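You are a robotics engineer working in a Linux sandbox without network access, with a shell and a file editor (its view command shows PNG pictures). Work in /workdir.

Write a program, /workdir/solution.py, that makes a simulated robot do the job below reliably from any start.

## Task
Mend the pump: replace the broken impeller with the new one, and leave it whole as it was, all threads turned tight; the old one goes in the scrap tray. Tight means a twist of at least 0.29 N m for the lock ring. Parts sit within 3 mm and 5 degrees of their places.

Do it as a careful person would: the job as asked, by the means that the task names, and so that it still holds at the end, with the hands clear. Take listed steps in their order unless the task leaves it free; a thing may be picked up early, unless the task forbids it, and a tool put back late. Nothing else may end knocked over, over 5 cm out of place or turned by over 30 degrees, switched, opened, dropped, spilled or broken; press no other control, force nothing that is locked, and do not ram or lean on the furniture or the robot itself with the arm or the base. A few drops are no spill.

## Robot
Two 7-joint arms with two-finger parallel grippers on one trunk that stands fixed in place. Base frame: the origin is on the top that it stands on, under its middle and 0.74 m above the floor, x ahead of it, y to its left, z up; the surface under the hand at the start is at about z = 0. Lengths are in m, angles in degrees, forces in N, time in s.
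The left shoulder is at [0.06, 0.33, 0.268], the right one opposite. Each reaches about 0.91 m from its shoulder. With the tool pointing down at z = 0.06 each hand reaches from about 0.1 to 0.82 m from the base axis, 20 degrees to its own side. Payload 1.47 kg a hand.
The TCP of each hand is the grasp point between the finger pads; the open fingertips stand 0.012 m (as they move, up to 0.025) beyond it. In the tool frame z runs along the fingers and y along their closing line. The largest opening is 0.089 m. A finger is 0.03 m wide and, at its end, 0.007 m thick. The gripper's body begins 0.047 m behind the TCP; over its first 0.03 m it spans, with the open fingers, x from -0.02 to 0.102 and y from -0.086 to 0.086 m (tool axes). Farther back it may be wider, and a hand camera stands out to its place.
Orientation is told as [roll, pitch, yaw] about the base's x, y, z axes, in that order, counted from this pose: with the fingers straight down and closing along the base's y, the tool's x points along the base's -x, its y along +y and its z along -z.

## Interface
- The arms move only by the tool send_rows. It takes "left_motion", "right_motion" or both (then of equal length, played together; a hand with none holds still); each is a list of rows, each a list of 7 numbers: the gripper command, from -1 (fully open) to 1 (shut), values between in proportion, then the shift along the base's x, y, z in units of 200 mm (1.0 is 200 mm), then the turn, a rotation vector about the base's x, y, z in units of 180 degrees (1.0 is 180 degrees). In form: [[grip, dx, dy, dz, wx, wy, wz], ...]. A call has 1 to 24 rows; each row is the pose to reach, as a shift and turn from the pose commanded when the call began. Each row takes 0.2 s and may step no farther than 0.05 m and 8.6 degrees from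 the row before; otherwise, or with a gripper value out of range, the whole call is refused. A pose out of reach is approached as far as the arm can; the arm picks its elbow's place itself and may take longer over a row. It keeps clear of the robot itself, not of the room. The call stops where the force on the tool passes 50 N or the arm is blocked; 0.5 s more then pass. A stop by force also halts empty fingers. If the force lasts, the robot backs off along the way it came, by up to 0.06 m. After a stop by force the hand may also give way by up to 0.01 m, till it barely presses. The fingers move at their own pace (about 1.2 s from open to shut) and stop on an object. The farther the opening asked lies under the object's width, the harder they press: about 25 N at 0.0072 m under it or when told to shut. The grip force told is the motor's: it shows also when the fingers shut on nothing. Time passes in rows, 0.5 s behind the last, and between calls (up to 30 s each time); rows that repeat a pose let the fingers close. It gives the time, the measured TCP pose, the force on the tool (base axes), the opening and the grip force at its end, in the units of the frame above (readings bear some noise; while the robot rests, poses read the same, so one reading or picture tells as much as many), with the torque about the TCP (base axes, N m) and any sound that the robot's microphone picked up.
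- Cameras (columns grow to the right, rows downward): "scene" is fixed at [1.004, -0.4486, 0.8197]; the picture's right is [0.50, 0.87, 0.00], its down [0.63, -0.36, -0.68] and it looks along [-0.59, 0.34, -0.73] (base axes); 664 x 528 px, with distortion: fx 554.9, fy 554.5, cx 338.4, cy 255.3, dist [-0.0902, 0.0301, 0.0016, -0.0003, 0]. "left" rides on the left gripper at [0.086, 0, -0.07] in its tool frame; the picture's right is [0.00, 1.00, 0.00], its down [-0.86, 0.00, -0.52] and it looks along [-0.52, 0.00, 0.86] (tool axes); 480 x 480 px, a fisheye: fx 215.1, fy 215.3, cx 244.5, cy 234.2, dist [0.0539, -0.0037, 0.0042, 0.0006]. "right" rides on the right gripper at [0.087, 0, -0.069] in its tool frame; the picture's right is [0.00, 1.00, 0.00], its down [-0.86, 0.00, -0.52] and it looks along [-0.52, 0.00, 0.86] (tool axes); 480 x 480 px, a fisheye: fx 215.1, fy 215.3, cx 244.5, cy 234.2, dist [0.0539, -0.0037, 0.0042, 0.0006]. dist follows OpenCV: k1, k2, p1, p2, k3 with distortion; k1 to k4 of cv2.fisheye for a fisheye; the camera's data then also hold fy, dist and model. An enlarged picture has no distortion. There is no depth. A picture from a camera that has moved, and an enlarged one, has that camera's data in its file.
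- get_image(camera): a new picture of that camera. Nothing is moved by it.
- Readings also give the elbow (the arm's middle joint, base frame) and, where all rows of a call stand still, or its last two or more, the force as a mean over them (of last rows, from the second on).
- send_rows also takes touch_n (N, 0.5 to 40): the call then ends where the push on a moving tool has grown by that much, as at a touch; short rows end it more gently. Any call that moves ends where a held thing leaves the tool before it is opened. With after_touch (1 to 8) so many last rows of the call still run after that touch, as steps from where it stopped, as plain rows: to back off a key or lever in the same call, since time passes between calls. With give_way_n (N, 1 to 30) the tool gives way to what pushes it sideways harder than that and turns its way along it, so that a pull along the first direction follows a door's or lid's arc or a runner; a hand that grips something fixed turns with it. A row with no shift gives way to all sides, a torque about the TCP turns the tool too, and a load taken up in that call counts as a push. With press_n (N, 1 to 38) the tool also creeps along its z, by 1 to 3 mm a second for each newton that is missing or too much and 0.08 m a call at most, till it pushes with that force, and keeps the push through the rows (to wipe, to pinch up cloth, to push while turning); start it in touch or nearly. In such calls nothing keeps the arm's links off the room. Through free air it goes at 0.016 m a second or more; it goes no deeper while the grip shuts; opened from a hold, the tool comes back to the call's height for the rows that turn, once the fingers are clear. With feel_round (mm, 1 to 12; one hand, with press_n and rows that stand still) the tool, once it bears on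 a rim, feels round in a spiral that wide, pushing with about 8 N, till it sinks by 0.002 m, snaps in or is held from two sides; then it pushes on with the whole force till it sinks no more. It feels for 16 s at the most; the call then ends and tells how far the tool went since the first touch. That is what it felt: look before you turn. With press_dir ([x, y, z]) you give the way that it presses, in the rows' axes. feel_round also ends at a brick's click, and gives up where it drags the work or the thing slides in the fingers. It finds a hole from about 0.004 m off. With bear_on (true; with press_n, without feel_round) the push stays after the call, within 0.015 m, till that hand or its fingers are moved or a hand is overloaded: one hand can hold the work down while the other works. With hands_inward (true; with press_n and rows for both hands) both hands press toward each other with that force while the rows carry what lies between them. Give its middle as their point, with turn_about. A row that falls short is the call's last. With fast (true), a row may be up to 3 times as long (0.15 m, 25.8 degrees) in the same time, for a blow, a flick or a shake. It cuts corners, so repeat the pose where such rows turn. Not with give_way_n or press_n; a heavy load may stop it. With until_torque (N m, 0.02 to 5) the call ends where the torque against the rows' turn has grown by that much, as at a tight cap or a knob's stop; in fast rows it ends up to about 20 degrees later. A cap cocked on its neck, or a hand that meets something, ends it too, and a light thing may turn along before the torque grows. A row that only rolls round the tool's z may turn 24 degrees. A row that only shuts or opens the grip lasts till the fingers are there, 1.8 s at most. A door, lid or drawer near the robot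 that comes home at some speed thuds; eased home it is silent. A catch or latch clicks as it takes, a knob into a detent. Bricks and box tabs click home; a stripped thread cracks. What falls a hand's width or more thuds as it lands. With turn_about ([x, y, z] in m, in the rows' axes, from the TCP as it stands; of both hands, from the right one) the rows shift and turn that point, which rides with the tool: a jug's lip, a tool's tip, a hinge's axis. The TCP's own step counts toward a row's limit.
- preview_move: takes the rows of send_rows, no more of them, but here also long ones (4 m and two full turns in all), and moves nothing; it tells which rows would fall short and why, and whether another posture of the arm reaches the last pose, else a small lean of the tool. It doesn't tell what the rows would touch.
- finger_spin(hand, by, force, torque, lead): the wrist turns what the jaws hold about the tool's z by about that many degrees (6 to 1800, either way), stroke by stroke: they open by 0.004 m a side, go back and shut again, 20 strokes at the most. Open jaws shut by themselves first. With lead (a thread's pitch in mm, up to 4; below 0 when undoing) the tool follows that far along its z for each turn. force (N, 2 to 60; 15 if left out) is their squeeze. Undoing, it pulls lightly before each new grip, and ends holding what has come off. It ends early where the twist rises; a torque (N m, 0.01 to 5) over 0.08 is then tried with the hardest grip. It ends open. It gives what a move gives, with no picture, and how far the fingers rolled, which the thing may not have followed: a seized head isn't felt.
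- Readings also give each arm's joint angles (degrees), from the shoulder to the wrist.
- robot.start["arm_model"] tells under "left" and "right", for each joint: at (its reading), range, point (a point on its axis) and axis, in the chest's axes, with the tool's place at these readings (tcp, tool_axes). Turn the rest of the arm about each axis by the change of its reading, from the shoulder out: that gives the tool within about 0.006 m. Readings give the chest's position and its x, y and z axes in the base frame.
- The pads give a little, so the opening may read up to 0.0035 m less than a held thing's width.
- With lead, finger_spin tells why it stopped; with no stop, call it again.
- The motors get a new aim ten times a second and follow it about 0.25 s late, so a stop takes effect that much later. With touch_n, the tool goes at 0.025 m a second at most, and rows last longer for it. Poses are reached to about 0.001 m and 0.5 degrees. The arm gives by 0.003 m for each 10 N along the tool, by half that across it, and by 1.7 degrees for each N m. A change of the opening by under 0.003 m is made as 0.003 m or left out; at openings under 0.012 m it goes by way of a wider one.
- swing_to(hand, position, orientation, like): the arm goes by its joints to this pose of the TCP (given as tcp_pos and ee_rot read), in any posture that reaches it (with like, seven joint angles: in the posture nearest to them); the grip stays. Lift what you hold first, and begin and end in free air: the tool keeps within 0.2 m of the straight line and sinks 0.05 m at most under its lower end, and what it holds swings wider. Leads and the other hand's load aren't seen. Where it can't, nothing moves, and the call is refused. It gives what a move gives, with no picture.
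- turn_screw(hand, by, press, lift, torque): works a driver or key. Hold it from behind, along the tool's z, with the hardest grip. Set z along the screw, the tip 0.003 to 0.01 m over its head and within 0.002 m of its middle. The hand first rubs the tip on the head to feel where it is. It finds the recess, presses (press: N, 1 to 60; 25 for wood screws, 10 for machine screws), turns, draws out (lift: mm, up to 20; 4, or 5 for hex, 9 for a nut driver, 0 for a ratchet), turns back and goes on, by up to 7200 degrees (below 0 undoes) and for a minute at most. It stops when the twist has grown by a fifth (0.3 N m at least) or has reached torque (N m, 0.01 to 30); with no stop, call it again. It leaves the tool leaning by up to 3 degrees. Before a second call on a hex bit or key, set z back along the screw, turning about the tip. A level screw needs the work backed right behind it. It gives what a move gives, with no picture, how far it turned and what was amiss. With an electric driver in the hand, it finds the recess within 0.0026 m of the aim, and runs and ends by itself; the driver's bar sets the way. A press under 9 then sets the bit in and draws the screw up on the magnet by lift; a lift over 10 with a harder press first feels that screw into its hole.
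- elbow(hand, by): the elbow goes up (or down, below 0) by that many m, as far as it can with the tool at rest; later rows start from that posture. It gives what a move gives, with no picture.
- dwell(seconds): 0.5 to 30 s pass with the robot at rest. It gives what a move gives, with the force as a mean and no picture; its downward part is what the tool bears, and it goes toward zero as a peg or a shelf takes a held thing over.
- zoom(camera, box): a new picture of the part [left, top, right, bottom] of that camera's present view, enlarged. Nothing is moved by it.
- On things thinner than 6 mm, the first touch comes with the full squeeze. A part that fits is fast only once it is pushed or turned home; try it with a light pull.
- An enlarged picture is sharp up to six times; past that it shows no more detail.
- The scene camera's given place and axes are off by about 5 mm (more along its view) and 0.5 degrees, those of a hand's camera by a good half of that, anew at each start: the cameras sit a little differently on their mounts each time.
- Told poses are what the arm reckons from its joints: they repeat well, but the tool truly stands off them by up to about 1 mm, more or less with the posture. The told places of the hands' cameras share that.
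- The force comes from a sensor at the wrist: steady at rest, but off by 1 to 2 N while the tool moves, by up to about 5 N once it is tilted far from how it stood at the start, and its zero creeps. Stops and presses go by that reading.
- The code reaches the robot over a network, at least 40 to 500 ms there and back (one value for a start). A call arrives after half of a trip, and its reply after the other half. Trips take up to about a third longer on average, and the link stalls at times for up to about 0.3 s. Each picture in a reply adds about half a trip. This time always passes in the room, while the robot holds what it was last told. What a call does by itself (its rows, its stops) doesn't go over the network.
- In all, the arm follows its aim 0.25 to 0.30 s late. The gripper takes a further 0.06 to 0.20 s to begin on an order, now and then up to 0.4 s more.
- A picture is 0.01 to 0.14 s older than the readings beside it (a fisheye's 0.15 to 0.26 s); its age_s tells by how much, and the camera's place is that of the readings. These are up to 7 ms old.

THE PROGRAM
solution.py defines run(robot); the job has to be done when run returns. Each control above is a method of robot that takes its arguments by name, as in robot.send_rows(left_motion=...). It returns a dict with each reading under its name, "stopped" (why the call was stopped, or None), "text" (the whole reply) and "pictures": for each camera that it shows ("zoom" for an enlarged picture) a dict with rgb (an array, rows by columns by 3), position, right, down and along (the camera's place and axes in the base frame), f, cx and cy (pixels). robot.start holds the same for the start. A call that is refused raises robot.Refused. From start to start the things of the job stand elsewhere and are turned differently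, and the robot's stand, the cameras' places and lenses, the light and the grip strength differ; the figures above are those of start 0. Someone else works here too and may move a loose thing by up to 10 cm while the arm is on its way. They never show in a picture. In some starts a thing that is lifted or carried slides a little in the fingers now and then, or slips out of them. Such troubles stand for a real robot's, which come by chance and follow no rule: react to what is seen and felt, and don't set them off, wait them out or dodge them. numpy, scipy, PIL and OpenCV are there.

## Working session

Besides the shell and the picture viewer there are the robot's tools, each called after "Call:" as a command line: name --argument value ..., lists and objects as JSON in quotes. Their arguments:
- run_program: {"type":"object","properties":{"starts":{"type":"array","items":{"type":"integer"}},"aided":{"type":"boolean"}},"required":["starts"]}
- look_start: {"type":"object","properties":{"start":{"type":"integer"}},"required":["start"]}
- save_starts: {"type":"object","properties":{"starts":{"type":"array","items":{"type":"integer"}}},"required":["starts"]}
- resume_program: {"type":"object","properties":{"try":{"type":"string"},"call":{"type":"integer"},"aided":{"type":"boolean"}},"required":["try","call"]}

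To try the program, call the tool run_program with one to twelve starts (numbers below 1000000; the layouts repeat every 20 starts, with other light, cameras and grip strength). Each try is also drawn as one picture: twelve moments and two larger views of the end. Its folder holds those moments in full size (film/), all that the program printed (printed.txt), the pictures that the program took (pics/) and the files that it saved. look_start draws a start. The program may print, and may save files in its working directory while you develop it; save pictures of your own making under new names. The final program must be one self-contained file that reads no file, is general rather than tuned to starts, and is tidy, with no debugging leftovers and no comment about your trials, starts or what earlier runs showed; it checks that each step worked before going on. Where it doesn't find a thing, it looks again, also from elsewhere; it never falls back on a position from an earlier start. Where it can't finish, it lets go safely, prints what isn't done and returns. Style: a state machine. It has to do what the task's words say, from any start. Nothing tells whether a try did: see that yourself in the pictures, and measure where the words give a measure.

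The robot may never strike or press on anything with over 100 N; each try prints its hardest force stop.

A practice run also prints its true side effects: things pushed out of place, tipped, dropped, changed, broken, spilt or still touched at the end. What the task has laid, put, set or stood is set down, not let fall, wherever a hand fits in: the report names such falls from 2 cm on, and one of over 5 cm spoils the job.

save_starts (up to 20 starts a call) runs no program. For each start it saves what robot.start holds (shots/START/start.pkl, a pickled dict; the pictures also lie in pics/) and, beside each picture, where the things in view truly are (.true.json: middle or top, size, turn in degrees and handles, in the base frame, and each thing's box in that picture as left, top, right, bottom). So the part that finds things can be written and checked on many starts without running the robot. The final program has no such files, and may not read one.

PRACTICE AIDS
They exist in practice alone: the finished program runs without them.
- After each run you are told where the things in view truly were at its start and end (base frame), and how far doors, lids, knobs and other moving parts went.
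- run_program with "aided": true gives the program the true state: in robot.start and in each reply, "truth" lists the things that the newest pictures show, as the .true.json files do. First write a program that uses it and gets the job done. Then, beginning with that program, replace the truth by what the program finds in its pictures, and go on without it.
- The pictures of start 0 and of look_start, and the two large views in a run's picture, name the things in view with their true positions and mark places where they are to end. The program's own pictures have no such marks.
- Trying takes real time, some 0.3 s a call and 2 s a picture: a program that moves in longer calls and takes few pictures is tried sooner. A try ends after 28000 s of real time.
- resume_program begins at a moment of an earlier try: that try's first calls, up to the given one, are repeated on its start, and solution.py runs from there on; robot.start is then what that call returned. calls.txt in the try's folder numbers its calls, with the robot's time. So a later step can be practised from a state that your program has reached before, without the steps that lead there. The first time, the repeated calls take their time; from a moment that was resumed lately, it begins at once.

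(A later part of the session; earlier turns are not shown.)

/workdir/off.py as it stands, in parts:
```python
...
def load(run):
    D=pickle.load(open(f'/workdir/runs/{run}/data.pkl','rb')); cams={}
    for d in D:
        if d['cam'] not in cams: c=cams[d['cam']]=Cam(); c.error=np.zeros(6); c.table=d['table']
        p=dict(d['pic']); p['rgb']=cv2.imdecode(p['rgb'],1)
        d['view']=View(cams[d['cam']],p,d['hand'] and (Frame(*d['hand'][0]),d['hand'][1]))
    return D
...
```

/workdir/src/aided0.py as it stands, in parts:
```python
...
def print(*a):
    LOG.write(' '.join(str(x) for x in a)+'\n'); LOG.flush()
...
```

```bash
cd /workdir && ls runs; grep -n "spin\|until_torque" src/*.py | cut -c1-220; grep -l "finger_spin" runs/*/calls.txt; sed -n 425,440p runs/018_start3/calls.txt; cat src/aided0.py | sed -n 55,95p
```

```text
002_start3
003_start3
004_start3
005_start3
006_start3
007_start3
008_start3
009_start0
009_start1
009_start2
009_start3
010_start0
010_start1
010_start15
010_start17
010_start2
010_start3
010_start4
010_start7
011_start0
012_start10
012_start11
012_start12
012_start13
012_start14
012_start16
012_start17
012_start5
012_start6
012_start7
012_start8
012_start9
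013_start6
014_start6
015_start6
016_start6
017_start0
017_start14
017_start3
017_start8
018_start3
src/aided0.py:92:        r=a.go(a.aim[0],tool_frame(lo),turn_step=20 if k<4 else 3,press_n=4,until_torque=.2); log('turn'); print(a.read('wrist_torque'))
src/d_job.py:294:        if self.move(arm.frame(start.pos, -STROKE), turn_step=pace, press_n=4, until_torque=0.15):
src/d_job.py:365:        if stopped and (stopped == "out of reach" or not {"touch_n", "until_torque"} & set(options)):
runs/003_start3/calls.txt
425 565.2 s send_rows
426 567.0 s send_rows
427 570.6 s send_rows
428 571.6 s send_rows
429 572.6 s send_rows
430 573.6 s send_rows
431 574.6 s send_rows
432 575.6 s send_rows
433 576.4 s send_rows
434 576.4 s zoom
435 577.8 s send_rows
436 579.4 s send_rows
437 583.3 s send_rows
438 584.5 s send_rows
439 586.5 s send_rows
440 587.7 s send_rows
        return best[1]
    def chk(tag):
        t=tru(held[0])
        if 'size' not in t: return
        o=a.rot.T@(np.array(t['centre'])-a.pos)*1000
        if off[0] is not None and (np.linalg.norm(o-off[0])>2 or t['tilt']>2): print('   SLID',held[0],tag,rig.reading['t'],a.pos,np.round(o-off[0]),t['tilt'],a.read('finger_force')); off[0]=o
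        if off[0] is None: off[0]=o
    off=[None]
    def lift():
        off[0]=None; chk('0'); z=a.aim[0][2]
        go(at(a.aim[0],z+.02),step=.005); chk('2cm'); go(at(a.aim[0],z+.06),step=.01); chk('6cm'); go(at(a.aim[0],.2),step=.02); chk('top')
    def put(p,z,w,lean=0):
        y=a.yaw_for(p,0); lift(); go(at(p,.2),y,lean,step=.02); chk('carried'); go(at(p,z+.025),step=.015); chk('low'); r=go(at(p,z-.006),step=.003,touch_n=3); log('touch'); a.fingers(w); held[0]=None; go(at(p,.2))
    def get(name,z,w,lean=0):
        a.fingers(w)
        for i in range(3):
            p=np.array(tru(name)['centre'][:2]); y=a.yaw_for(p,0); ok=True
            for h in (.2,z+.11,z+.08,z+.06,z+.04,z+.02,z):
                if h>.2: continue
                go(at(p,h),y,lean)
                if np.linalg.norm(p-tru(name)['centre'][:2])>.003:
                    print('   SHIFTED',name,'tcp above grasp',round(h-z,3),p,tru(name)['centre'],tru(name)['tilt']); ok=False; go(at(p,.2)); break
            if ok: break
        a.fingers(0); held[0]=name; log('grip')
    s1=spot([]); put(s1,.023,.075)
    get('pump cover',.131,.045); s2=spot([s1]); put(s2,.046,.045)
    robot.get_image(camera=side); T.setdefault('broken impeller',{'centre':[*c,.075],'tilt':0})
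    far=np.linalg.norm(tray-a.shoulder); lean=-22 if far>.72 else 0
    get('broken impeller',.118+(.002 if lean else 0),.03,lean)
    d=(tray-a.shoulder)/far; tp=tray+(-.04*d if far>.6 else .03*d if far<.25 else 0)
    put(tp,.084,.03,lean)
    p=np.array(tru('new impeller')['centre'][:2])
    
    get('new impeller',.072+tru('new impeller')['foot_top_z'][0],.03); put(c,.123,.03); print(tru('new impeller'))
    get('pump cover',.046,.045); put(c,.131,.045); print(tru('pump cover'))
    get('lock ring',.024,.075); lift(); go(at(c,.2),hi,step=.02); chk('carried'); go(at(c,.125),step=.015); chk('low'); go(at(c,.104),step=.002,touch_n=4); log('touch')
    for k in range(8):
        r=a.go(a.aim[0],tool_frame(lo),turn_step=20 if k<4 else 3,press_n=4,until_torque=.2); log('turn'); print(a.read('wrist_torque'))
        if r or k==1: break
        z=a.pos[2]; a.fingers(.072); go(at(c,z),hi); a.fingers(0)
    held[0]=None; a.fingers(.075); go(at(c,.3)); print(tru('lock ring'))
```

```bash
cd /workdir && cat runs/003_start3/printed.txt | cut -c1-250 | head -60; cat > solution.py <<'EOF'
import numpy as np
def run(robot):
    def show(tag, r, full=False):
        print(tag, r['t'], r['left_tcp_pos'], r['left_ee_rot'], r['left_wrist_force'], r['left_wrist_torque'], r['left_finger_gap'], r['left_finger_force'], r.get('stopped'))
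        if full: print(r['text'])
    show('start', robot.start)
    still = [[1,0,0,0,0,0,0]]
    for i in range(4): show('still', robot.send_rows(left_motion=still*2))
    show('dwell', robot.dwell(seconds=1), True)
    for i in range(3): show('dwell', robot.dwell(seconds=.5))
    for k in range(5):
        show('step', robot.send_rows(left_motion=[[1,0,0,0,0,0,-1/180]]))
        for i in range(3): show('  dwell', robot.dwell(seconds=.5))
EOF
```

```text
above          t8.0 p[0.2785, 0.1626, 0.2548] r[-0.1, -0.2, 103.7] F[-0.3, 0.2, -0.1] T[-0.03, -0.04, 0.0] gap0.0888 ff0.1 j7 -39.1 stop=None ['left hand out of reach, approached as far as the arm can: row 10 (row 10: the arm would meet the other arm
above          t9.6 p[0.2774, 0.1603, 0.2316] r[0.1, 0.2, 100.5] F[0.0, 0.1, -0.3] T[-0.01, 0.0, 0.0] gap0.0888 ff0.0 j7 -58.3 stop=None ['left hand out of reach, approached as far as the arm can: row 2 (row 2: the arm would meet the other arm; short
open           t11.2 p[0.2774, 0.1603, 0.2316] r[0.1, 0.2, 100.5] F[-0.2, 0.3, 0.0] T[-0.05, -0.03, 0.0] gap0.0748 ff0.1 j7 -58.3 stop=None []
down           t14.3 p[0.2757, 0.1498, 0.1017] r[0.1, -0.3, 89.9] F[-0.1, 0.2, 0.2] T[-0.03, -0.02, 0.0] gap0.0748 ff0.0 j7 -71.7 stop=None []
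shut           t16.4 p[0.2749, 0.1499, 0.1022] r[0.1, -0.3, 89.9] F[-7.8, 2.3, 6.7] T[-0.08, -0.22, -0.1] gap0.058 ff27.6 j7 -71.7 stop=None []
turn           t17.6 p[0.275, 0.15, 0.1022] r[0.1, -0.3, 99.9] F[-6.5, 0.2, 2.8] T[0.16, -0.04, -0.08] gap0.058 ff27.1 j7 -63.3 stop=None []
    [('pump cover', [0.275, 0.15, 0.108], -90.0, 0), ('lock ring', [0.275, 0.15, 0.089], -80.0, 0)]
turn           t18.6 p[0.275, 0.15, 0.1022] r[0.2, -0.4, 109.9] F[-6.5, 1.7, 4.1] T[-0.06, -0.12, 0.03] gap0.058 ff27.2 j7 -54.4 stop=None []
    [('pump cover', [0.275, 0.15, 0.108], -90.0, 0), ('lock ring', [0.275, 0.15, 0.089], -70.0, 0)]
turn           t19.6 p[0.275, 0.15, 0.1023] r[0.1, -0.3, 120.0] F[-8.6, 1.5, 5.2] T[0.13, -0.27, -0.06] gap0.058 ff27.2 j7 -45.6 stop=None []
    [('pump cover', [0.275, 0.15, 0.108], -90.0, 0), ('lock ring', [0.275, 0.15, 0.089], -60.0, 0)]
turn           t20.6 p[0.2751, 0.15, 0.1022] r[0.3, -0.2, 130.0] F[-7.7, -0.8, 2.3] T[0.11, -0.21, -0.05] gap0.058 ff27.7 j7 -37.7 stop=None []
    [('pump cover', [0.275, 0.15, 0.108], -90.0, 0), ('lock ring', [0.275, 0.15, 0.089], -50.0, 0)]
turn           t21.6 p[0.2752, 0.15, 0.1022] r[0.3, -0.4, 140.0] F[-5.7, 0.0, 0.8] T[-0.29, 0.14, -0.04] gap0.058 ff27.0 j7 -28.6 stop=None []
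    [('pump cover', [0.275, 0.15, 0.108], -90.0, 0), ('lock ring', [0.275, 0.15, 0.089], -40.0, 0)]
turn           t22.6 p[0.2751, 0.1501, 0.1023] r[0.2, -0.2, 150.0] F[-4.2, -0.1, -0.3] T[-0.2, 0.31, 0.02] gap0.058 ff27.7 j7 -19.9 stop=None []
    [('pump cover', [0.275, 0.15, 0.108], -90.0, 0), ('lock ring', [0.275, 0.15, 0.089], -30.0, 0)]
spin           t32.9 p[0.275, 0.1503, 0.103] r[-0.3, 0.4, -29.5] F[-0.3, -0.1, 0.0] T[0.03, -0.05, -0.01] gap0.072 ff0.0 j7 143.7 stop=None ['fingers rolled: -180.0', 'strokes: 2']
    [('pump cover', [0.275, 0.15, 0.108], -90.0, 0), ('lock ring', [0.275, 0.15, 0.09], 150.0, 0)]
spin           t62.0 p[0.275, 0.1499, 0.1037] r[-0.2, 0.1, -29.2] F[0.0, 0.1, 0.2] T[-0.02, -0.01, 0.0] gap0.072 ff0.0 j7 147.7 stop=None ['fingers rolled: -180.0', 'strokes: 3']
    [('pump cover', [0.275, 0.15, 0.108], -90.0, 0), ('lock ring', [0.275, 0.15, 0.091], -30.0, 0)]
spin           t91.3 p[0.275, 0.1506, 0.1051] r[-1.9, 0.1, -29.1] F[0.0, 0.3, 0.0] T[-0.04, -0.01, -0.01] gap0.072 ff0.1 j7 149.6 stop=None ['fingers rolled: -180.0', 'strokes: 3']
    [('pump cover', [0.275, 0.15, 0.108], -90.0, 0), ('lock ring', [0.275, 0.15, 0.092], 150.0, 0)]
spin           t121.5 p[0.2756, 0.1505, 0.1059] r[-2.7, 0.2, -28.7] F[-0.2, 0.2, 0.0] T[-0.03, -0.04, -0.01] gap0.0725 ff0.0 j7 152.0 stop=None ['fingers rolled: -180.0', 'strokes: 3']
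    [('pump cover', [0.275, 0.15, 0.108], -90.0, 0), ('lock ring', [0.275, 0.15, 0.093], -29.0, 0)]
spin           t151.7 p[0.275, 0.1506, 0.1071] r[-2.3, 0.3, -28.0] F[-0.3, 0.5, -0.3] T[-0.08, -0.04, -0.01] gap0.0725 ff0.1 j7 155.1 stop=None ['fingers rolled: -180.0', 'strokes: 3']
    [('pump cover', [0.275, 0.15, 0.108], -90.0, 0), ('lock ring', [0.275, 0.15, 0.094], 153.0, 0)]
    [('pump cover', [0.275, 0.15, 0.108], -90.0, 0), ('lock ring', [0.275, 0.15, 0.094], 153.0, 0)]
```

Call:
resume_program --try "018_start3" --call 437 --aided true

```text
start 3: the program ran to its end; ended at 612 s after 28 calls; force stops 0; side effects: pump ring is still touched; picture: runs/019_start3/film.png
truly, at the start (base frame, m): new impeller middle [0.34, 0.059, 0.035], turned 92.0 degrees; pump cover middle [0.275, 0.15, 0.108], turned -90.0 degrees; lock ring middle [0.275, 0.15, 0.089], turned -90.0 degrees; pump scrap top [0.275, 0.42, 0.004], turned -90.0 degrees; scrap tray middle [0.275, 0.42, 0.015], turned -90.0 degrees; leaflet middle [0.54, 0.147, 0.133], turned -75.0 degrees; impeller holder middle [0.24, -0.04, 0.009], turned -90.0 degrees
truly, at the end (base frame, m): new impeller middle [0.275, 0.149, 0.075], turned 96.0 degrees; pump cover middle [0.275, 0.15, 0.108], turned -90.0 degrees; lock ring middle [0.275, 0.15, 0.089], turned 2.0 degrees; broken impeller middle [0.279, 0.412, 0.039], turned -29.0 degrees; pump scrap top [0.275, 0.42, 0.004], turned -90.0 degrees; impeller holder middle [0.24, -0.04, 0.009], turned -90.0 degrees; leaflet middle [0.54, 0.147, 0.133], turned -75.0 degrees; scrap tray middle [0.275, 0.42, 0.015], turned -90.0 degrees
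590.9 [0.2745, 0.1495, 0.1029] [-0.4, 0.1, -127.5] [-4.6, 2.9, 3.4] [-0.24, -0.42, -0.06] 0.0571 26.8 None
dwell 592.0 [0.2745, 0.1494, 0.1029] [-0.5, 0.1, -127.5] [-4.6, 1.8, 2.4] [-0.22, -0.44, -0.04] 0.0571 26.5 None
step 592.8 [0.2745, 0.1494, 0.1029] [-0.4, 0.0, -128.4] [4.4, -3.6, -3.0] [0.02, 0.38, 0.03] 0.0571 25.7 None
  dwell 593.8 [0.2744, 0.1494, 0.1029] [-0.4, 0.0, -128.5] [4.0, -3.3, -1.6] [0.07, 0.51, -0.09] 0.0571 25.6 None
  dwell 594.9 [0.2744, 0.1493, 0.1029] [-0.4, 0.1, -128.5] [2.0, -2.6, -0.6] [-0.19, -0.05, 0.06] 0.0571 25.7 None
  dwell 595.9 [0.2744, 0.1493, 0.1029] [-0.5, 0.0, -128.5] [-2.2, 0.2, -0.3] [-0.28, -0.37, 0.0] 0.0571 25.7 None
step 596.7 [0.2743, 0.1492, 0.1029] [-0.4, 0.0, -129.4] [1.0, -0.4, -0.6] [0.09, 0.38, -0.1] 0.0571 26.1 None
  dwell 597.8 [0.2743, 0.1492, 0.103] [-0.4, 0.0, -129.6] [-3.8, 2.3, 1.2] [-0.19, -0.35, -0.08] 0.0571 24.8 None
  dwell 598.9 [0.2744, 0.1492, 0.1032] [-0.5, 0.0, -129.6] [-3.4, 2.4, 1.5] [-0.08, -0.09, -0.09] 0.0567 25.3 None
  dwell 600.0 [0.2744, 0.1491, 0.1032] [-0.5, 0.0, -129.6] [-4.5, 2.3, 2.0] [-0.22, -0.35, -0.1] 0.0567 25.0 None
step 600.7 [0.2744, 0.1492, 0.1032] [-0.4, -0.2, -130.4] [-5.6, -1.0, 0.3] [-0.35, -0.4, 0.0] 0.0567 25.4 None
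  dwell 601.8 [0.2744, 0.1492, 0.1033] [-0.5, -0.2, -130.5] [-6.6, 0.3, 1.7] [-0.19, -0.23, -0.07] 0.0567 25.1 None
  dwell 602.9 [0.2744, 0.1492, 0.1033] [-0.4, -0.2, -130.5] [0.3, -5.6, -1.8] [-0.16, 0.2, 0.02] 0.0567 24.6 None
  dwell 603.9 [0.2744, 0.1492, 0.1033] [-0.5, -0.2, -130.5] [-4.6, -1.9, -0.2] [-0.35, -0.26, 0.02] 0.0567 24.7 None
step 604.7 [0.2744, 0.1493, 0.1033] [-0.4, -0.1, -131.2] [-5.5, -0.6, 2.0] [-0.2, -0.04, 0.04] 0.0565 24.7 None
  dwell 605.8 [0.2744, 0.1492, 0.1031] [-0.5, -0.1, -131.4] [-1.2, -1.5, -0.5] [0.13, 0.44, -0.06] 0.0565 24.3 None
  dwell 606.8 [0.2744, 0.1492, 0.1031] [-0.5, -0.2, -131.4] [-1.8, -1.4, -0.4] [0.17, 0.45, -0.06] 0.0565 24.4 None
  dwell 607.9 [0.2744, 0.1491, 0.1031] [-0.5, -0.2, -131.4] [-7.2, 2.8, 4.8] [-0.15, -0.25, -0.08] 0.0565 24.3 None
step 608.7 [0.2743, 0.1492, 0.1031] [-0.4, 0.0, -132.5] [-4.7, -1.5, -0.2] [-0.29, -0.24, 0.04] 0.0565 23.9 None
  dwell 609.7 [0.2743, 0.1493, 0.1031] [-0.3, 0.0, -132.6] [-6.3, 0.3, 1.1] [-0.38, -0.41, -0.03] 0.0565 23.7 None
  dwell 610.8 [0.2743, 0.1493, 0.1031] [-0.2, 0.0, -132.5] [2.6, -6.7, -3.6] [-0.05, 0.42, 0.01] 0.0561 23.4 None
  dwell 611.8 [0.2744, 0.1493, 0.1031] [-0.3, 0.0, -132.5] [-6.4, 0.7, 2.1] [-0.21, -0.3, -0.05] 0.0561 23.7 None
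```

```bash
cd /workdir && head -32 runs/019_start3/printed.txt | cut -c1-200; ls runs/018_start3 runs/008_start3; for r in 006 007 008; do echo == $r; tail -32 runs/${r}_start3/printed.txt | cut -c1-210; done
```

```text
start 583.3 [0.2747, 0.1497, 0.1034] [-0.4, 0.0, -127.8] [0.7, -1.2, -0.3] [-0.26, -0.14, -0.14] 0.0575 26.1 stopped in row 17 (left hand): the torque grew by the amount asked; the commanded pose is n
still 584.2 [0.2747, 0.1497, 0.1033] [-0.4, 0.1, -127.6] [-3.4, 3.2, 4.0] [-0.11, -0.28, -0.15] 0.0575 26.4 None
still 585.2 [0.2747, 0.1497, 0.1032] [-0.4, 0.1, -127.6] [-1.5, 1.0, -0.3] [-0.33, -0.57, -0.02] 0.0575 26.9 None
still 586.2 [0.2747, 0.1496, 0.1031] [-0.4, 0.1, -127.5] [0.4, 0.9, 0.7] [0.25, 0.51, -0.16] 0.0575 26.1 None
still 587.2 [0.2746, 0.1496, 0.103] [-0.4, 0.1, -127.5] [4.3, -2.6, -0.5] [0.05, 0.42, -0.05] 0.0575 26.8 None
dwell 588.8 [0.2746, 0.1496, 0.1029] [-0.4, 0.1, -127.5] [4.0, -3.6, -1.2] [0.1, 0.38, -0.05] 0.0571 25.5 None
t: 588.8
left_tcp_pos: [0.2746, 0.1496, 0.1029]
left_ee_rot: [-0.4, 0.1, -127.5]
left_wrist_force: [4.0, -3.6, -1.2]
left_mean force: [0.27, -0.22, 0.57]
left_wrist_torque: [0.1, 0.38, -0.05]
left_finger_gap: 0.0571
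left_finger_force: 25.5
left_joint angles: [4.7, -31.4, 39.1, 162.9, 26.9, 46.2, 72.5]
left_elbow: [-0.0598, 0.307, 0.539]
right_tcp_pos: [0.3299, -0.2638, 0.4193]
right_ee_rot: [-0.1, 0.0, 163.9]
right_wrist_force: [0.4, -0.2, -0.5]
right_mean force: [0.31, -0.01, -0.41]
right_wrist_torque: [0.02, 0.05, -0.02]
right_finger_gap: 0.0888
right_finger_force: 0.0
right_joint angles: [30.6, -35.9, -10.0, 116.3, -5.9, 99.1, 37.6]
right_elbow: [-0.0471, -0.404, 0.5358]
chest position: [-0.0, -0.0, 0.2679]
chest axes: [[1.0, 0.0, -0.0001], [0.0, 1.0, 0.0], [0.0001, 0.0, 1.0]]
dwell 589.9 [0.2746, 0.1495, 0.1029] [-0.4, 0.1, -127.5] [-2.3, 1.1, 0.4] [-0.28, -0.36, -0.01] 0.0571 26.1 None
dwell 590.9 [0.2745, 0.1495, 0.1029] [-0.4, 0.1, -127.5] [-4.6, 2.9, 3.4] [-0.24, -0.42, -0.06] 0.0571 26.8 None
dwell 592.0 [0.2745, 0.1494, 0.1029] [-0.5, 0.1, -127.5] [-4.6, 1.8, 2.4] [-0.22, -0.44, -0.04] 0.0571 26.5 None
step 592.8 [0.2745, 0.1494, 0.1029] [-0.4, 0.0, -128.4] [4.4, -3.6, -3.0] [0.02, 0.38, 0.03] 0.0571 25.7 None
  dwell 593.8 [0.2744, 0.1494, 0.1029] [-0.4, 0.0, -128.5] [4.0, -3.3, -1.6] [0.07, 0.51, -0.09] 0.0571 25.6 None
runs/008_start3:
calls.txt
film
film.png
printed.txt
solution.py

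runs/018_start3:
calls.txt
data.pkl
film
film.png
log.txt
pics
printed.txt
solution.py
== 006
reset          t38.4 p[0.2751, 0.1496, 0.1042] r[0.3, 0.1, 0.2] F[-0.4, 0.2, -0.2] T[-0.03, -0.06, -0.01] gap0.072 ff0.1 j7 -127.0 stop=None []
turn           t43.4 p[0.2749, 0.1498, 0.1057] r[0.4, 0.0, -95.7] F[-0.1, 0.3, 0.3] T[0.01, 0.01, 0.0] gap0.0575 ff27.2 j7 110.3 stop=None []
    [('lock ring', [0.275, 0.15, 0.092], 79.0, 0)]
pull           t44.8 p[0.2749, 0.1498, 0.1057] r[0.4, 0.0, -95.8] F[2.9, -2.5, -5.8] T[-0.05, -0.09, 0.04] gap0.0575 ff28.1 j7 110.2 stop=None []
[3.04, -2.59, -5.85]
reset          t51.6 p[0.275, 0.1499, 0.1058] r[0.1, 0.0, 0.2] F[-0.3, 0.3, 0.0] T[-0.05, -0.05, -0.01] gap0.072 ff0.0 j7 -127.2 stop=None []
turn           t56.7 p[0.2751, 0.1501, 0.1074] r[0.2, 0.0, -95.7] F[-0.1, 0.4, 0.4] T[-0.04, -0.04, -0.05] gap0.0567 ff27.3 j7 110.0 stop=None []
    [('lock ring', [0.275, 0.15, 0.093], -17.0, 0)]
pull           t58.1 p[0.2751, 0.1501, 0.1074] r[0.2, 0.0, -95.7] F[3.4, -2.8, -8.2] T[-0.04, -0.06, 0.03] gap0.0567 ff27.2 j7 110.0 stop=None []
[3.39, -2.69, -8.09]
reset          t65.0 p[0.2759, 0.1501, 0.1074] r[-0.2, 0.0, 0.0] F[-0.2, 0.3, 0.0] T[-0.05, -0.04, -0.01] gap0.072 ff0.1 j7 -127.6 stop=None []
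turn           t69.6 p[0.2749, 0.1493, 0.1089] r[-0.1, -0.2, -96.0] F[-3.4, -1.5, 0.4] T[-0.03, -0.04, -0.05] gap0.0565 ff26.9 j7 109.3 stop=None []
    [('lock ring', [0.275, 0.15, 0.095], -113.0, 0)]
pull           t71.0 p[0.2749, 0.1493, 0.1089] r[-0.1, -0.3, -95.9] F[-0.9, -3.0, -6.5] T[-0.05, -0.09, -0.06] gap0.0565 ff26.9 j7 109.4 stop=None []
[-0.91, -2.92, -6.62]
reset          t77.8 p[0.2752, 0.1508, 0.1081] r[-0.1, -0.2, -0.2] F[0.1, 0.0, -0.4] T[0.01, 0.01, -0.01] gap0.0716 ff0.0 j7 -127.9 stop=None []
turn           t82.9 p[0.275, 0.1503, 0.1098] r[0.1, -0.2, -96.1] F[0.0, -0.4, -0.6] T[-0.02, 0.01, -0.01] gap0.0575 ff27.0 j7 108.9 stop=None []
    [('lock ring', [0.275, 0.15, 0.096], 151.0, 0)]
pull           t84.3 p[0.275, 0.1502, 0.113] r[0.1, -0.2, -96.4] F[0.3, 0.4, -0.3] T[-0.06, 0.04, -0.01] gap0.0575 ff27.4 j7 108.6 stop=None []
[0.09, 0.37, -0.36]
lift           t87.4 p[0.2751, 0.1504, 0.1736] r[0.2, -0.2, -96.3] F[0.3, -0.4, -0.3] T[0.05, 0.02, -0.01] gap0.0575 ff27.2 j7 108.4 stop=None []
    [('lock ring', [0.275, 0.15, 0.16], 151.0, 0)]
== 007
touch          t96.7 p[0.3611, 0.2698, 0.0246] r[-0.3, 0.1, 179.8] F[0.2, 0.2, -0.5] T[-0.04, 0.01, -0.01] gap0.0575 ff27.4 j7 13.2 stop=stopped in row 7 (left hand): the force on the tool changed by as much as
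    [('pump cover', [0.275, 0.15, 0.108], -90.0, 0), ('lock ring', [0.361, 0.27, 0.011], 67.0, 0)]
cover          t109.7 p[0.2752, 0.15, 0.1307] r[0.0, 0.0, -179.9] F[0.0, 0.0, 0.1] T[-0.01, 0.0, 0.0] gap0.0248 ff27.9 j7 34.2 stop=None []
pull           t110.9 p[0.2753, 0.1501, 0.1338] r[0.1, 0.0, -179.9] F[0.0, 0.0, -0.3] T[0.01, 0.0, -0.01] gap0.0248 ff27.6 j7 34.2 stop=None []
[-0.06, 0.13, -0.22]
pull           t112.1 p[0.2754, 0.1501, 0.1367] r[0.1, 0.0, -179.9] F[-0.1, 0.5, -0.4] T[-0.08, -0.02, -0.01] gap0.0248 ff27.6 j7 34.2 stop=None []
[-0.03, 0.34, -0.27]
pull           t113.3 p[0.2754, 0.1502, 0.1397] r[0.1, 0.0, -179.9] F[0.2, 0.2, -0.3] T[-0.03, 0.02, -0.01] gap0.0248 ff28.1 j7 34.2 stop=None []
[0.05, 0.39, -0.28]
pull           t114.5 p[0.2753, 0.1501, 0.1427] r[0.1, 0.0, -179.9] F[-0.2, 0.3, -0.2] T[-0.05, -0.04, -0.01] gap0.0248 ff27.9 j7 34.2 stop=None []
[-0.18, 0.41, -0.21]
touch          t123.2 p[0.1931, 0.2483, 0.0745] r[-0.1, -0.4, 179.6] F[0.1, 0.4, -0.1] T[-0.05, 0.01, 0.0] gap0.0248 ff28.1 j7 79.6 stop=None ['left hand out of reach, approached as far as the arm can: row 5 (r
    [('pump cover', [0.192, 0.248, 0.052], -90.0, 0), ('lock ring', [0.361, 0.27, 0.01], 68.0, 0), ('broken impeller', [0.275, 0.15, 0.075], -90.0, 0)]
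imp            t135.5 p[0.2754, 0.15, 0.1203] r[0.0, -0.3, -179.9] F[-0.2, 0.3, 0.0] T[-0.06, -0.03, -0.01] gap0.012 ff27.6 j7 89.4 stop=None []
pull           t136.8 p[0.2755, 0.15, 0.1234] r[0.0, -0.3, -179.9] F[-0.1, 0.1, -0.7] T[-0.02, -0.02, -0.01] gap0.012 ff27.9 j7 89.3 stop=None []
[0.01, 0.16, -0.64]
pull           t138.0 p[0.2755, 0.15, 0.1258] r[0.0, -0.3, -179.9] F[0.0, 0.4, -0.7] T[-0.07, 0.0, -0.01] gap0.012 ff27.2 j7 89.2 stop=None []
[-0.02, 0.27, -0.66]
pull           t139.2 p[0.2752, 0.1499, 0.1288] r[0.0, -0.3, -179.9] F[0.2, 0.2, -0.8] T[-0.04, 0.02, -0.01] gap0.012 ff27.5 j7 89.1 stop=None []
[0.01, 0.33, -0.64]
pull           t140.3 p[0.2753, 0.15, 0.1319] r[0.0, -0.3, -179.9] F[0.2, 0.5, -0.9] T[-0.07, 0.02, -0.01] gap0.012 ff27.4 j7 89.0 stop=None []
[0.03, 0.41, -0.65]
pull           t141.5 p[0.2753, 0.1501, 0.135] r[0.0, -0.3, -179.9] F[0.0, 0.3, -0.8] T[-0.05, -0.01, -0.01] gap0.012 ff27.8 j7 88.9 stop=None []
[-0.06, 0.35, -0.7]
pull           t142.7 p[0.275, 0.1501, 0.1382] r[0.0, -0.3, -179.9] F[0.0, 0.2, -0.6] T[-0.03, 0.0, -0.01] gap0.012 ff28.3 j7 88.8 stop=None []
[-0.16, 0.3, -0.56]
    [('pump cover', [0.192, 0.248, 0.023], -91.0, 0), ('lock ring', [0.361, 0.27, 0.01], 68.0, 0), ('broken impeller', [0.275, 0.15, 0.142], -90.0, 0)]
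== 008
-140.0 0.42 -0.2 [([0.275, 0.15, 0.089], 145.0, 0)] []
-144.2 0.95 -0.1 [([0.275, 0.15, 0.089], 142.0, 0)] []
-149.4 0.81 0.4 [([0.275, 0.15, 0.089], 142.0, 0)] []
-154.6 0.76 0.3 [([0.275, 0.15, 0.089], 142.0, 0)] []
-160.1 0.49 -0.1 [([0.275, 0.15, 0.089], 142.0, 0)] []
-165.1 0.42 0.1 [([0.275, 0.15, 0.089], 142.0, 0)] []
-170.4 0.14 0.8 [([0.275, 0.15, 0.089], 142.0, 0)] []
-174.3 0.9 -0.2 [([0.275, 0.15, 0.089], 142.0, 0)] []
-179.4 0.81 -0.1 [([0.275, 0.15, 0.089], 142.0, 0)] []
175.6 0.78 0.5 [([0.275, 0.15, 0.089], 142.0, 0)] []
170.2 0.62 0.1 [([0.275, 0.15, 0.089], 141.0, 0)] []
164.8 0.39 1.3 [([0.275, 0.15, 0.089], 141.0, 0)] []
159.4 0.18 -0.1 [([0.275, 0.15, 0.089], 141.0, 0)] []
155.7 0.91 -0.1 [([0.275, 0.15, 0.089], 141.0, 0)] []
150.5 0.84 0.4 [([0.275, 0.15, 0.089], 141.0, 0)] []
145.6 0.71 0.1 [([0.275, 0.15, 0.089], 141.0, 0)] []
140.3 0.66 -0.1 [([0.275, 0.15, 0.089], 141.0, 0)] []
135.2 0.5 0.3 [([0.275, 0.15, 0.089], 141.0, 0)] []
129.4 0.26 -0.2 [([0.275, 0.15, 0.089], 141.0, 0)] []
125.5 0.84 0.5 [([0.275, 0.15, 0.089], 141.0, 0)] []
120.8 0.89 0.1 [([0.275, 0.15, 0.089], 141.0, 0)] []
115.4 0.8 0.1 [([0.275, 0.15, 0.089], 141.0, 0)] []
110.2 0.49 0.5 [([0.275, 0.15, 0.089], 141.0, 0)] []
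104.8 0.44 1.4 [([0.275, 0.15, 0.089], 141.0, 0)] []
99.3 0.28 1.0 [([0.275, 0.15, 0.089], 141.0, 0)] []
95.3 0.77 -0.1 [([0.275, 0.15, 0.089], 141.0, 0)] []
90.6 0.88 1.0 [([0.275, 0.15, 0.089], 141.0, 0)] []
85.8 0.79 1.4 [([0.275, 0.15, 0.089], 141.0, 0)] []
80.0 0.63 1.6 [([0.275, 0.15, 0.089], 141.0, 0)] []
75.1 0.5 0.6 [([0.275, 0.15, 0.089], 141.0, 0)] []
69.6 0.21 1.2 [([0.275, 0.15, 0.089], 141.0, 0)] []
65.4 0.69 0.5 [([0.275, 0.15, 0.089], 141.0, 0)] []
```

```bash
cd /workdir && tail -22 runs/008_start3/solution.py; head -60 runs/008_start3/printed.txt | cut -c1-200; python3 - <<'EOF'
import pickle
D=pickle.load(open('runs/018_start3/data.pkl','rb'))
for i,d in enumerate(D):
    if d['name']=='lock ring' and d['truth']: print(i, d['truth']['centre'], d['truth'].get('turn', d['truth'].get('yaw')), [k for k in d['truth']] if i==53 else '')
EOF
```

```text
    K=np.array([[pic['f'],0,pic['cx']],[0,pic['fy'],pic['cy']],[0,0,1]])
    if pic['model']=='fisheye': u=cv2.fisheye.projectPoints(v.reshape(1,1,3),np.zeros(3),np.zeros(3),K,np.array(pic['dist']))[0].ravel()
    else: u=cv2.projectPoints(v.reshape(1,1,3),np.zeros(3),np.zeros(3),K,np.array(pic['dist']))[0].ravel()
    h=half*pic['f']/np.linalg.norm(d)
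    return robot.zoom(camera=cam,box=[int(u[0]-h),int(u[1]-h),int(u[0]+h),int(u[1]+h)])
def run(robot):
    a=Arm(robot,'left'); a.g=1
    c=np.array([.275,.15])
    def st(r):
        return [(t['centre'],t['yaw'],t['tilt']) for t in r['truth'] if t['name'] in('lock ring',)]
    def sh(tag,r):
        print(tag,a.get('tcp_pos'),a.get('ee_rot'),a.get('wrist_force'),a.get('wrist_torque'),r['stopped'],st(r))
    a.move([*c,.125],-96,step=.01)
    r=a.rel([0,0,-.022],11,touch_n=4); sh('touch',r)
    for k in range(4):
        r=a.rel([0,0,0],12,dyaw=-264,press_n=4,until_torque=.2); sh('turn',r)
        z=a.p[2]
        a.grip(.072); a.rel([0,0,0],12,dyaw=(264-a.yaw%360)%360 if r['stopped'] else 264); a.move([*c,z],-96); a.grip(0)
        if r['stopped']: break
    for k in range(40):
        r=a.rel([0,0,-.002*5/360],3,dyaw=-5); 
        print(a.get('ee_rot')[2],a.get('wrist_torque')[2],a.get('wrist_force')[2],st(r),[l for l in r['text'].split('\n') if not l.startswith(('left_','right_','chest','t:','left joints','right joints'))])
touch [0.275, 0.1497, 0.1088] [-0.1, -0.1, -96.3] [0.5, -0.2, -0.1] [-0.02, -0.03, 0.0] stopped in row 10 (left hand): the force on the tool changed by as much as was asked; the commanded pose now lie
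turn [0.2751, 0.15, 0.1073] [-0.1, 0.1, -0.3] [-0.6, 1.1, 3.4] [-0.03, 0.0, 0.04] None [([0.275, 0.15, 0.094], -112.0, 0)]
turn [0.2751, 0.15, 0.1057] [0.3, 0.1, -0.2] [-0.4, 2.0, 3.2] [-0.09, 0.02, 0.04] None [([0.275, 0.15, 0.092], -17.0, 0)]
turn [0.2753, 0.1501, 0.1035] [0.0, 0.1, -0.6] [-2.0, 1.0, 3.7] [-0.28, 0.01, 0.01] None [([0.275, 0.15, 0.091], 79.0, 0)]
turn [0.2748, 0.1502, 0.1018] [0.2, 0.1, -0.5] [-1.5, -0.2, 3.0] [-0.32, 0.03, 0.0] None [([0.275, 0.15, 0.089], 174.0, 0)]
-100.7 -0.04 5.5 [([0.275, 0.15, 0.089], 169.0, 0)] []
-105.8 -0.06 5.4 [([0.275, 0.15, 0.089], 164.0, 0)] []
-110.8 -0.05 -0.1 [([0.275, 0.15, 0.089], 159.0, 0)] []
-115.9 0.02 -0.2 [([0.275, 0.15, 0.089], 152.0, 0)] []
-120.0 0.38 -0.1 [([0.275, 0.15, 0.089], 148.0, 0)] []
-124.5 0.69 0.0 [([0.275, 0.15, 0.089], 145.0, 0)] []
-129.9 0.52 0.8 [([0.275, 0.15, 0.089], 145.0, 0)] []
-135.5 0.27 0.4 [([0.275, 0.15, 0.089], 145.0, 0)] []
-140.0 0.42 -0.2 [([0.275, 0.15, 0.089], 145.0, 0)] []
-144.2 0.95 -0.1 [([0.275, 0.15, 0.089], 142.0, 0)] []
-149.4 0.81 0.4 [([0.275, 0.15, 0.089], 142.0, 0)] []
-154.6 0.76 0.3 [([0.275, 0.15, 0.089], 142.0, 0)] []
-160.1 0.49 -0.1 [([0.275, 0.15, 0.089], 142.0, 0)] []
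-165.1 0.42 0.1 [([0.275, 0.15, 0.089], 142.0, 0)] []
-170.4 0.14 0.8 [([0.275, 0.15, 0.089], 142.0, 0)] []
-174.3 0.9 -0.2 [([0.275, 0.15, 0.089], 142.0, 0)] []
-179.4 0.81 -0.1 [([0.275, 0.15, 0.089], 142.0, 0)] []
175.6 0.78 0.5 [([0.275, 0.15, 0.089], 142.0, 0)] []
170.2 0.62 0.1 [([0.275, 0.15, 0.089], 141.0, 0)] []
164.8 0.39 1.3 [([0.275, 0.15, 0.089], 141.0, 0)] []
159.4 0.18 -0.1 [([0.275, 0.15, 0.089], 141.0, 0)] []
155.7 0.91 -0.1 [([0.275, 0.15, 0.089], 141.0, 0)] []
150.5 0.84 0.4 [([0.275, 0.15, 0.089], 141.0, 0)] []
145.6 0.71 0.1 [([0.275, 0.15, 0.089], 141.0, 0)] []
140.3 0.66 -0.1 [([0.275, 0.15, 0.089], 141.0, 0)] []
135.2 0.5 0.3 [([0.275, 0.15, 0.089], 141.0, 0)] []
129.4 0.26 -0.2 [([0.275, 0.15, 0.089], 141.0, 0)] []
125.5 0.84 0.5 [([0.275, 0.15, 0.089], 141.0, 0)] []
120.8 0.89 0.1 [([0.275, 0.15, 0.089], 141.0, 0)] []
115.4 0.8 0.1 [([0.275, 0.15, 0.089], 141.0, 0)] []
110.2 0.49 0.5 [([0.275, 0.15, 0.089], 141.0, 0)] []
104.8 0.44 1.4 [([0.275, 0.15, 0.089], 141.0, 0)] []
99.3 0.28 1.0 [([0.275, 0.15, 0.089], 141.0, 0)] []
95.3 0.77 -0.1 [([0.275, 0.15, 0.089], 141.0, 0)] []
90.6 0.88 1.0 [([0.275, 0.15, 0.089], 141.0, 0)] []
85.8 0.79 1.4 [([0.275, 0.15, 0.089], 141.0, 0)] []
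80.0 0.63 1.6 [([0.275, 0.15, 0.089], 141.0, 0)] []
75.1 0.5 0.6 [([0.275, 0.15, 0.089], 141.0, 0)] []
69.6 0.21 1.2 [([0.275, 0.15, 0.089], 141.0, 0)] []
65.4 0.69 0.5 [([0.275, 0.15, 0.089], 141.0, 0)] []
0 [0.275, 0.15, 0.089] -90.0 
1 [0.275, 0.15, 0.089] -90.0 
2 [0.275, 0.15, 0.089] -90.0 
3 [0.275, 0.15, 0.089] -90.0 
4 [0.275, 0.15, 0.089] -90.0 
5 [0.275, 0.15, 0.089] -90.0 
6 [0.275, 0.15, 0.089] -90.0 
7 [0.275, 0.15, 0.089] -90.0 
8 [0.275, 0.15, 0.089] -90.0 
9 [0.275, 0.15, 0.089] -90.0 
10 [0.275, 0.149, 0.176] 126.0 
11 [0.371, -0.06, 0.04] -16.0 
12 [0.371, -0.06, 0.01] -16.0 
33 [0.371, -0.06, 0.01] -16.0 
34 [0.371, -0.06, 0.01] -16.0 
35 [0.371, -0.06, 0.01] -16.0 
36 [0.372, -0.06, 0.176] -15.0 
37 [0.275, 0.15, 0.154] -4.0 
38 [0.275, 0.15, 0.095] -4.0 
39 [0.275, 0.15, 0.095] -4.0 
40 [0.275, 0.15, 0.094] 96.0 
41 [0.275, 0.15, 0.092] -163.0 
42 [0.275, 0.15, 0.091] -64.0 
43 [0.275, 0.15, 0.089] 36.0 
44 [0.275, 0.15, 0.089] 0.0 
45 [0.275, 0.15, 0.089] -2.0 
46 [0.275, 0.15, 0.089] -4.0 
47 [0.275, 0.15, 0.089] -5.0 
48 [0.275, 0.15, 0.089] -5.0 
49 [0.275, 0.15, 0.089] -6.0 
50 [0.275, 0.15, 0.089] -6.0 
51 [0.275, 0.15, 0.089] -7.0 
52 [0.275, 0.15, 0.089] -7.0 
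53 [0.275, 0.15, 0.089] -7.0 ['name', 'centre', 'size', 'yaw', 'tilt', 'foot_top_z']
```

```bash
cd /workdir && cat > solution.py <<'EOF'
import numpy as np
def run(robot):
    def yaw(r): return [t['yaw'] for t in r['truth'] if t['name']=='lock ring']
    r = robot.send_rows(left_motion=[[1,0,0,0,0,0,-2.5*(k+1)/180] for k in range(11)])
    for k in range(16):
        r = robot.send_rows(left_motion=[[1,0,0,0,0,0,-1.5/180]])
        T=[r['left_wrist_torque']]+[robot.send_rows(left_motion=[[1,0,0,0,0,0,0]])['left_wrist_torque'] for i in range(5)]
        T=np.array(T)
        print(r['t'], r['left_tcp_pos'][2], r['left_ee_rot'][2], yaw(r), T[:,2], T[:,2].mean().round(2), T[:,:2].std(0).round(2), r['left_finger_gap'], r['left_finger_force'])
EOF
```

```text
(no output)
```

Call:
resume_program --try "018_start3" --call 436 --aided true

```text
start 3: the program ran to its end; ended at 659 s after 97 calls; force stops 0; side effects: pump ring is still touched; picture: runs/020_start3/film.png
truly, at the start (base frame, m): new impeller middle [0.34, 0.059, 0.035], turned 92.0 degrees; pump cover middle [0.275, 0.15, 0.108], turned -90.0 degrees; lock ring middle [0.275, 0.15, 0.089], turned -90.0 degrees; pump scrap top [0.275, 0.42, 0.004], turned -90.0 degrees; scrap tray middle [0.275, 0.42, 0.015], turned -90.0 degrees; leaflet middle [0.54, 0.147, 0.133], turned -75.0 degrees; impeller holder middle [0.24, -0.04, 0.009], turned -90.0 degrees
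truly, at the end (base frame, m): new impeller middle [0.275, 0.149, 0.075], turned 96.0 degrees; pump cover middle [0.275, 0.15, 0.108], turned -90.0 degrees; lock ring middle [0.275, 0.15, 0.089], turned -5.0 degrees; broken impeller middle [0.279, 0.412, 0.039], turned -29.0 degrees; pump scrap top [0.275, 0.42, 0.004], turned -90.0 degrees; impeller holder middle [0.24, -0.04, 0.009], turned -90.0 degrees; leaflet middle [0.54, 0.147, 0.133], turned -75.0 degrees; scrap tray middle [0.275, 0.42, 0.015], turned -90.0 degrees
583.0 0.104 -119.1 [8.0] [ 0.04 -0.06  0.05 -0.05  0.05 -0.05] -0.0 [0.08 0.26] 0.0575 27.0
587.7 0.1039 -120.5 [7.0] [ 0.05 -0.05  0.04 -0.05  0.01  0.01] 0.0 [0.13 0.28] 0.0575 27.0
592.5 0.1039 -121.9 [6.0] [ 0.    0.02 -0.05  0.03 -0.05  0.05] 0.0 [0.08 0.34] 0.0571 26.0
597.3 0.1038 -123.5 [6.0] [-0.05  0.05 -0.04  0.   -0.03 -0.05] -0.02 [0.12 0.32] 0.0571 26.1
602.1 0.1037 -125.0 [5.0] [-0.02 -0.04  0.05 -0.04  0.05 -0.05] -0.01 [0.13 0.28] 0.0571 25.9
606.8 0.1036 -126.3 [5.0] [ 0.    0.04 -0.03 -0.04  0.01 -0.05] -0.01 [0.11 0.31] 0.0567 25.0
611.8 0.1034 -128.1 [4.0] [-0.04 -0.02 -0.03 -0.05  0.03 -0.04] -0.03 [0.11 0.3 ] 0.0565 24.1
616.6 0.1033 -129.2 [5.0] [ 0.05  0.05 -0.05  0.    0.05  0.02] 0.02 [0.1  0.31] 0.0565 23.8
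621.5 0.1032 -130.9 [4.0] [0.05 0.06 0.05 0.06 0.03 0.01] 0.04 [0.15 0.17] 0.0561 23.1
626.3 0.1031 -132.5 [2.0] [ 0.01  0.05 -0.06 -0.05  0.02  0.01] -0.0 [0.19 0.23] 0.0561 23.5
631.2 0.1032 -133.9 [1.0] [ 0.04 -0.1  -0.06  0.06 -0.01 -0.09] -0.03 [0.25 0.24] 0.0561 23.4
636.0 0.1032 -135.2 [0.0] [ 0.08  0.15  0.12  0.09 -0.1  -0.04] 0.05 [0.24 0.27] 0.0561 23.5
640.7 0.1033 -136.7 [-2.0] [ 0.26  0.24  0.17  0.13 -0.05  0.  ] 0.12 [0.45 0.31] 0.0561 23.4
645.7 0.1034 -137.9 [-3.0] [ 0.34  0.19  0.19  0.28  0.   -0.06] 0.16 [0.3  0.18] 0.0561 23.4
650.5 0.1035 -138.9 [-3.0] [0.44 0.15 0.1  0.22 0.15 0.07] 0.19 [0.26 0.15] 0.0561 23.7
655.2 0.1034 -140.4 [-5.0] [0.4  0.59 0.13 0.05 0.12 0.45] 0.29 [0.46 0.14] 0.0561 23.7
```

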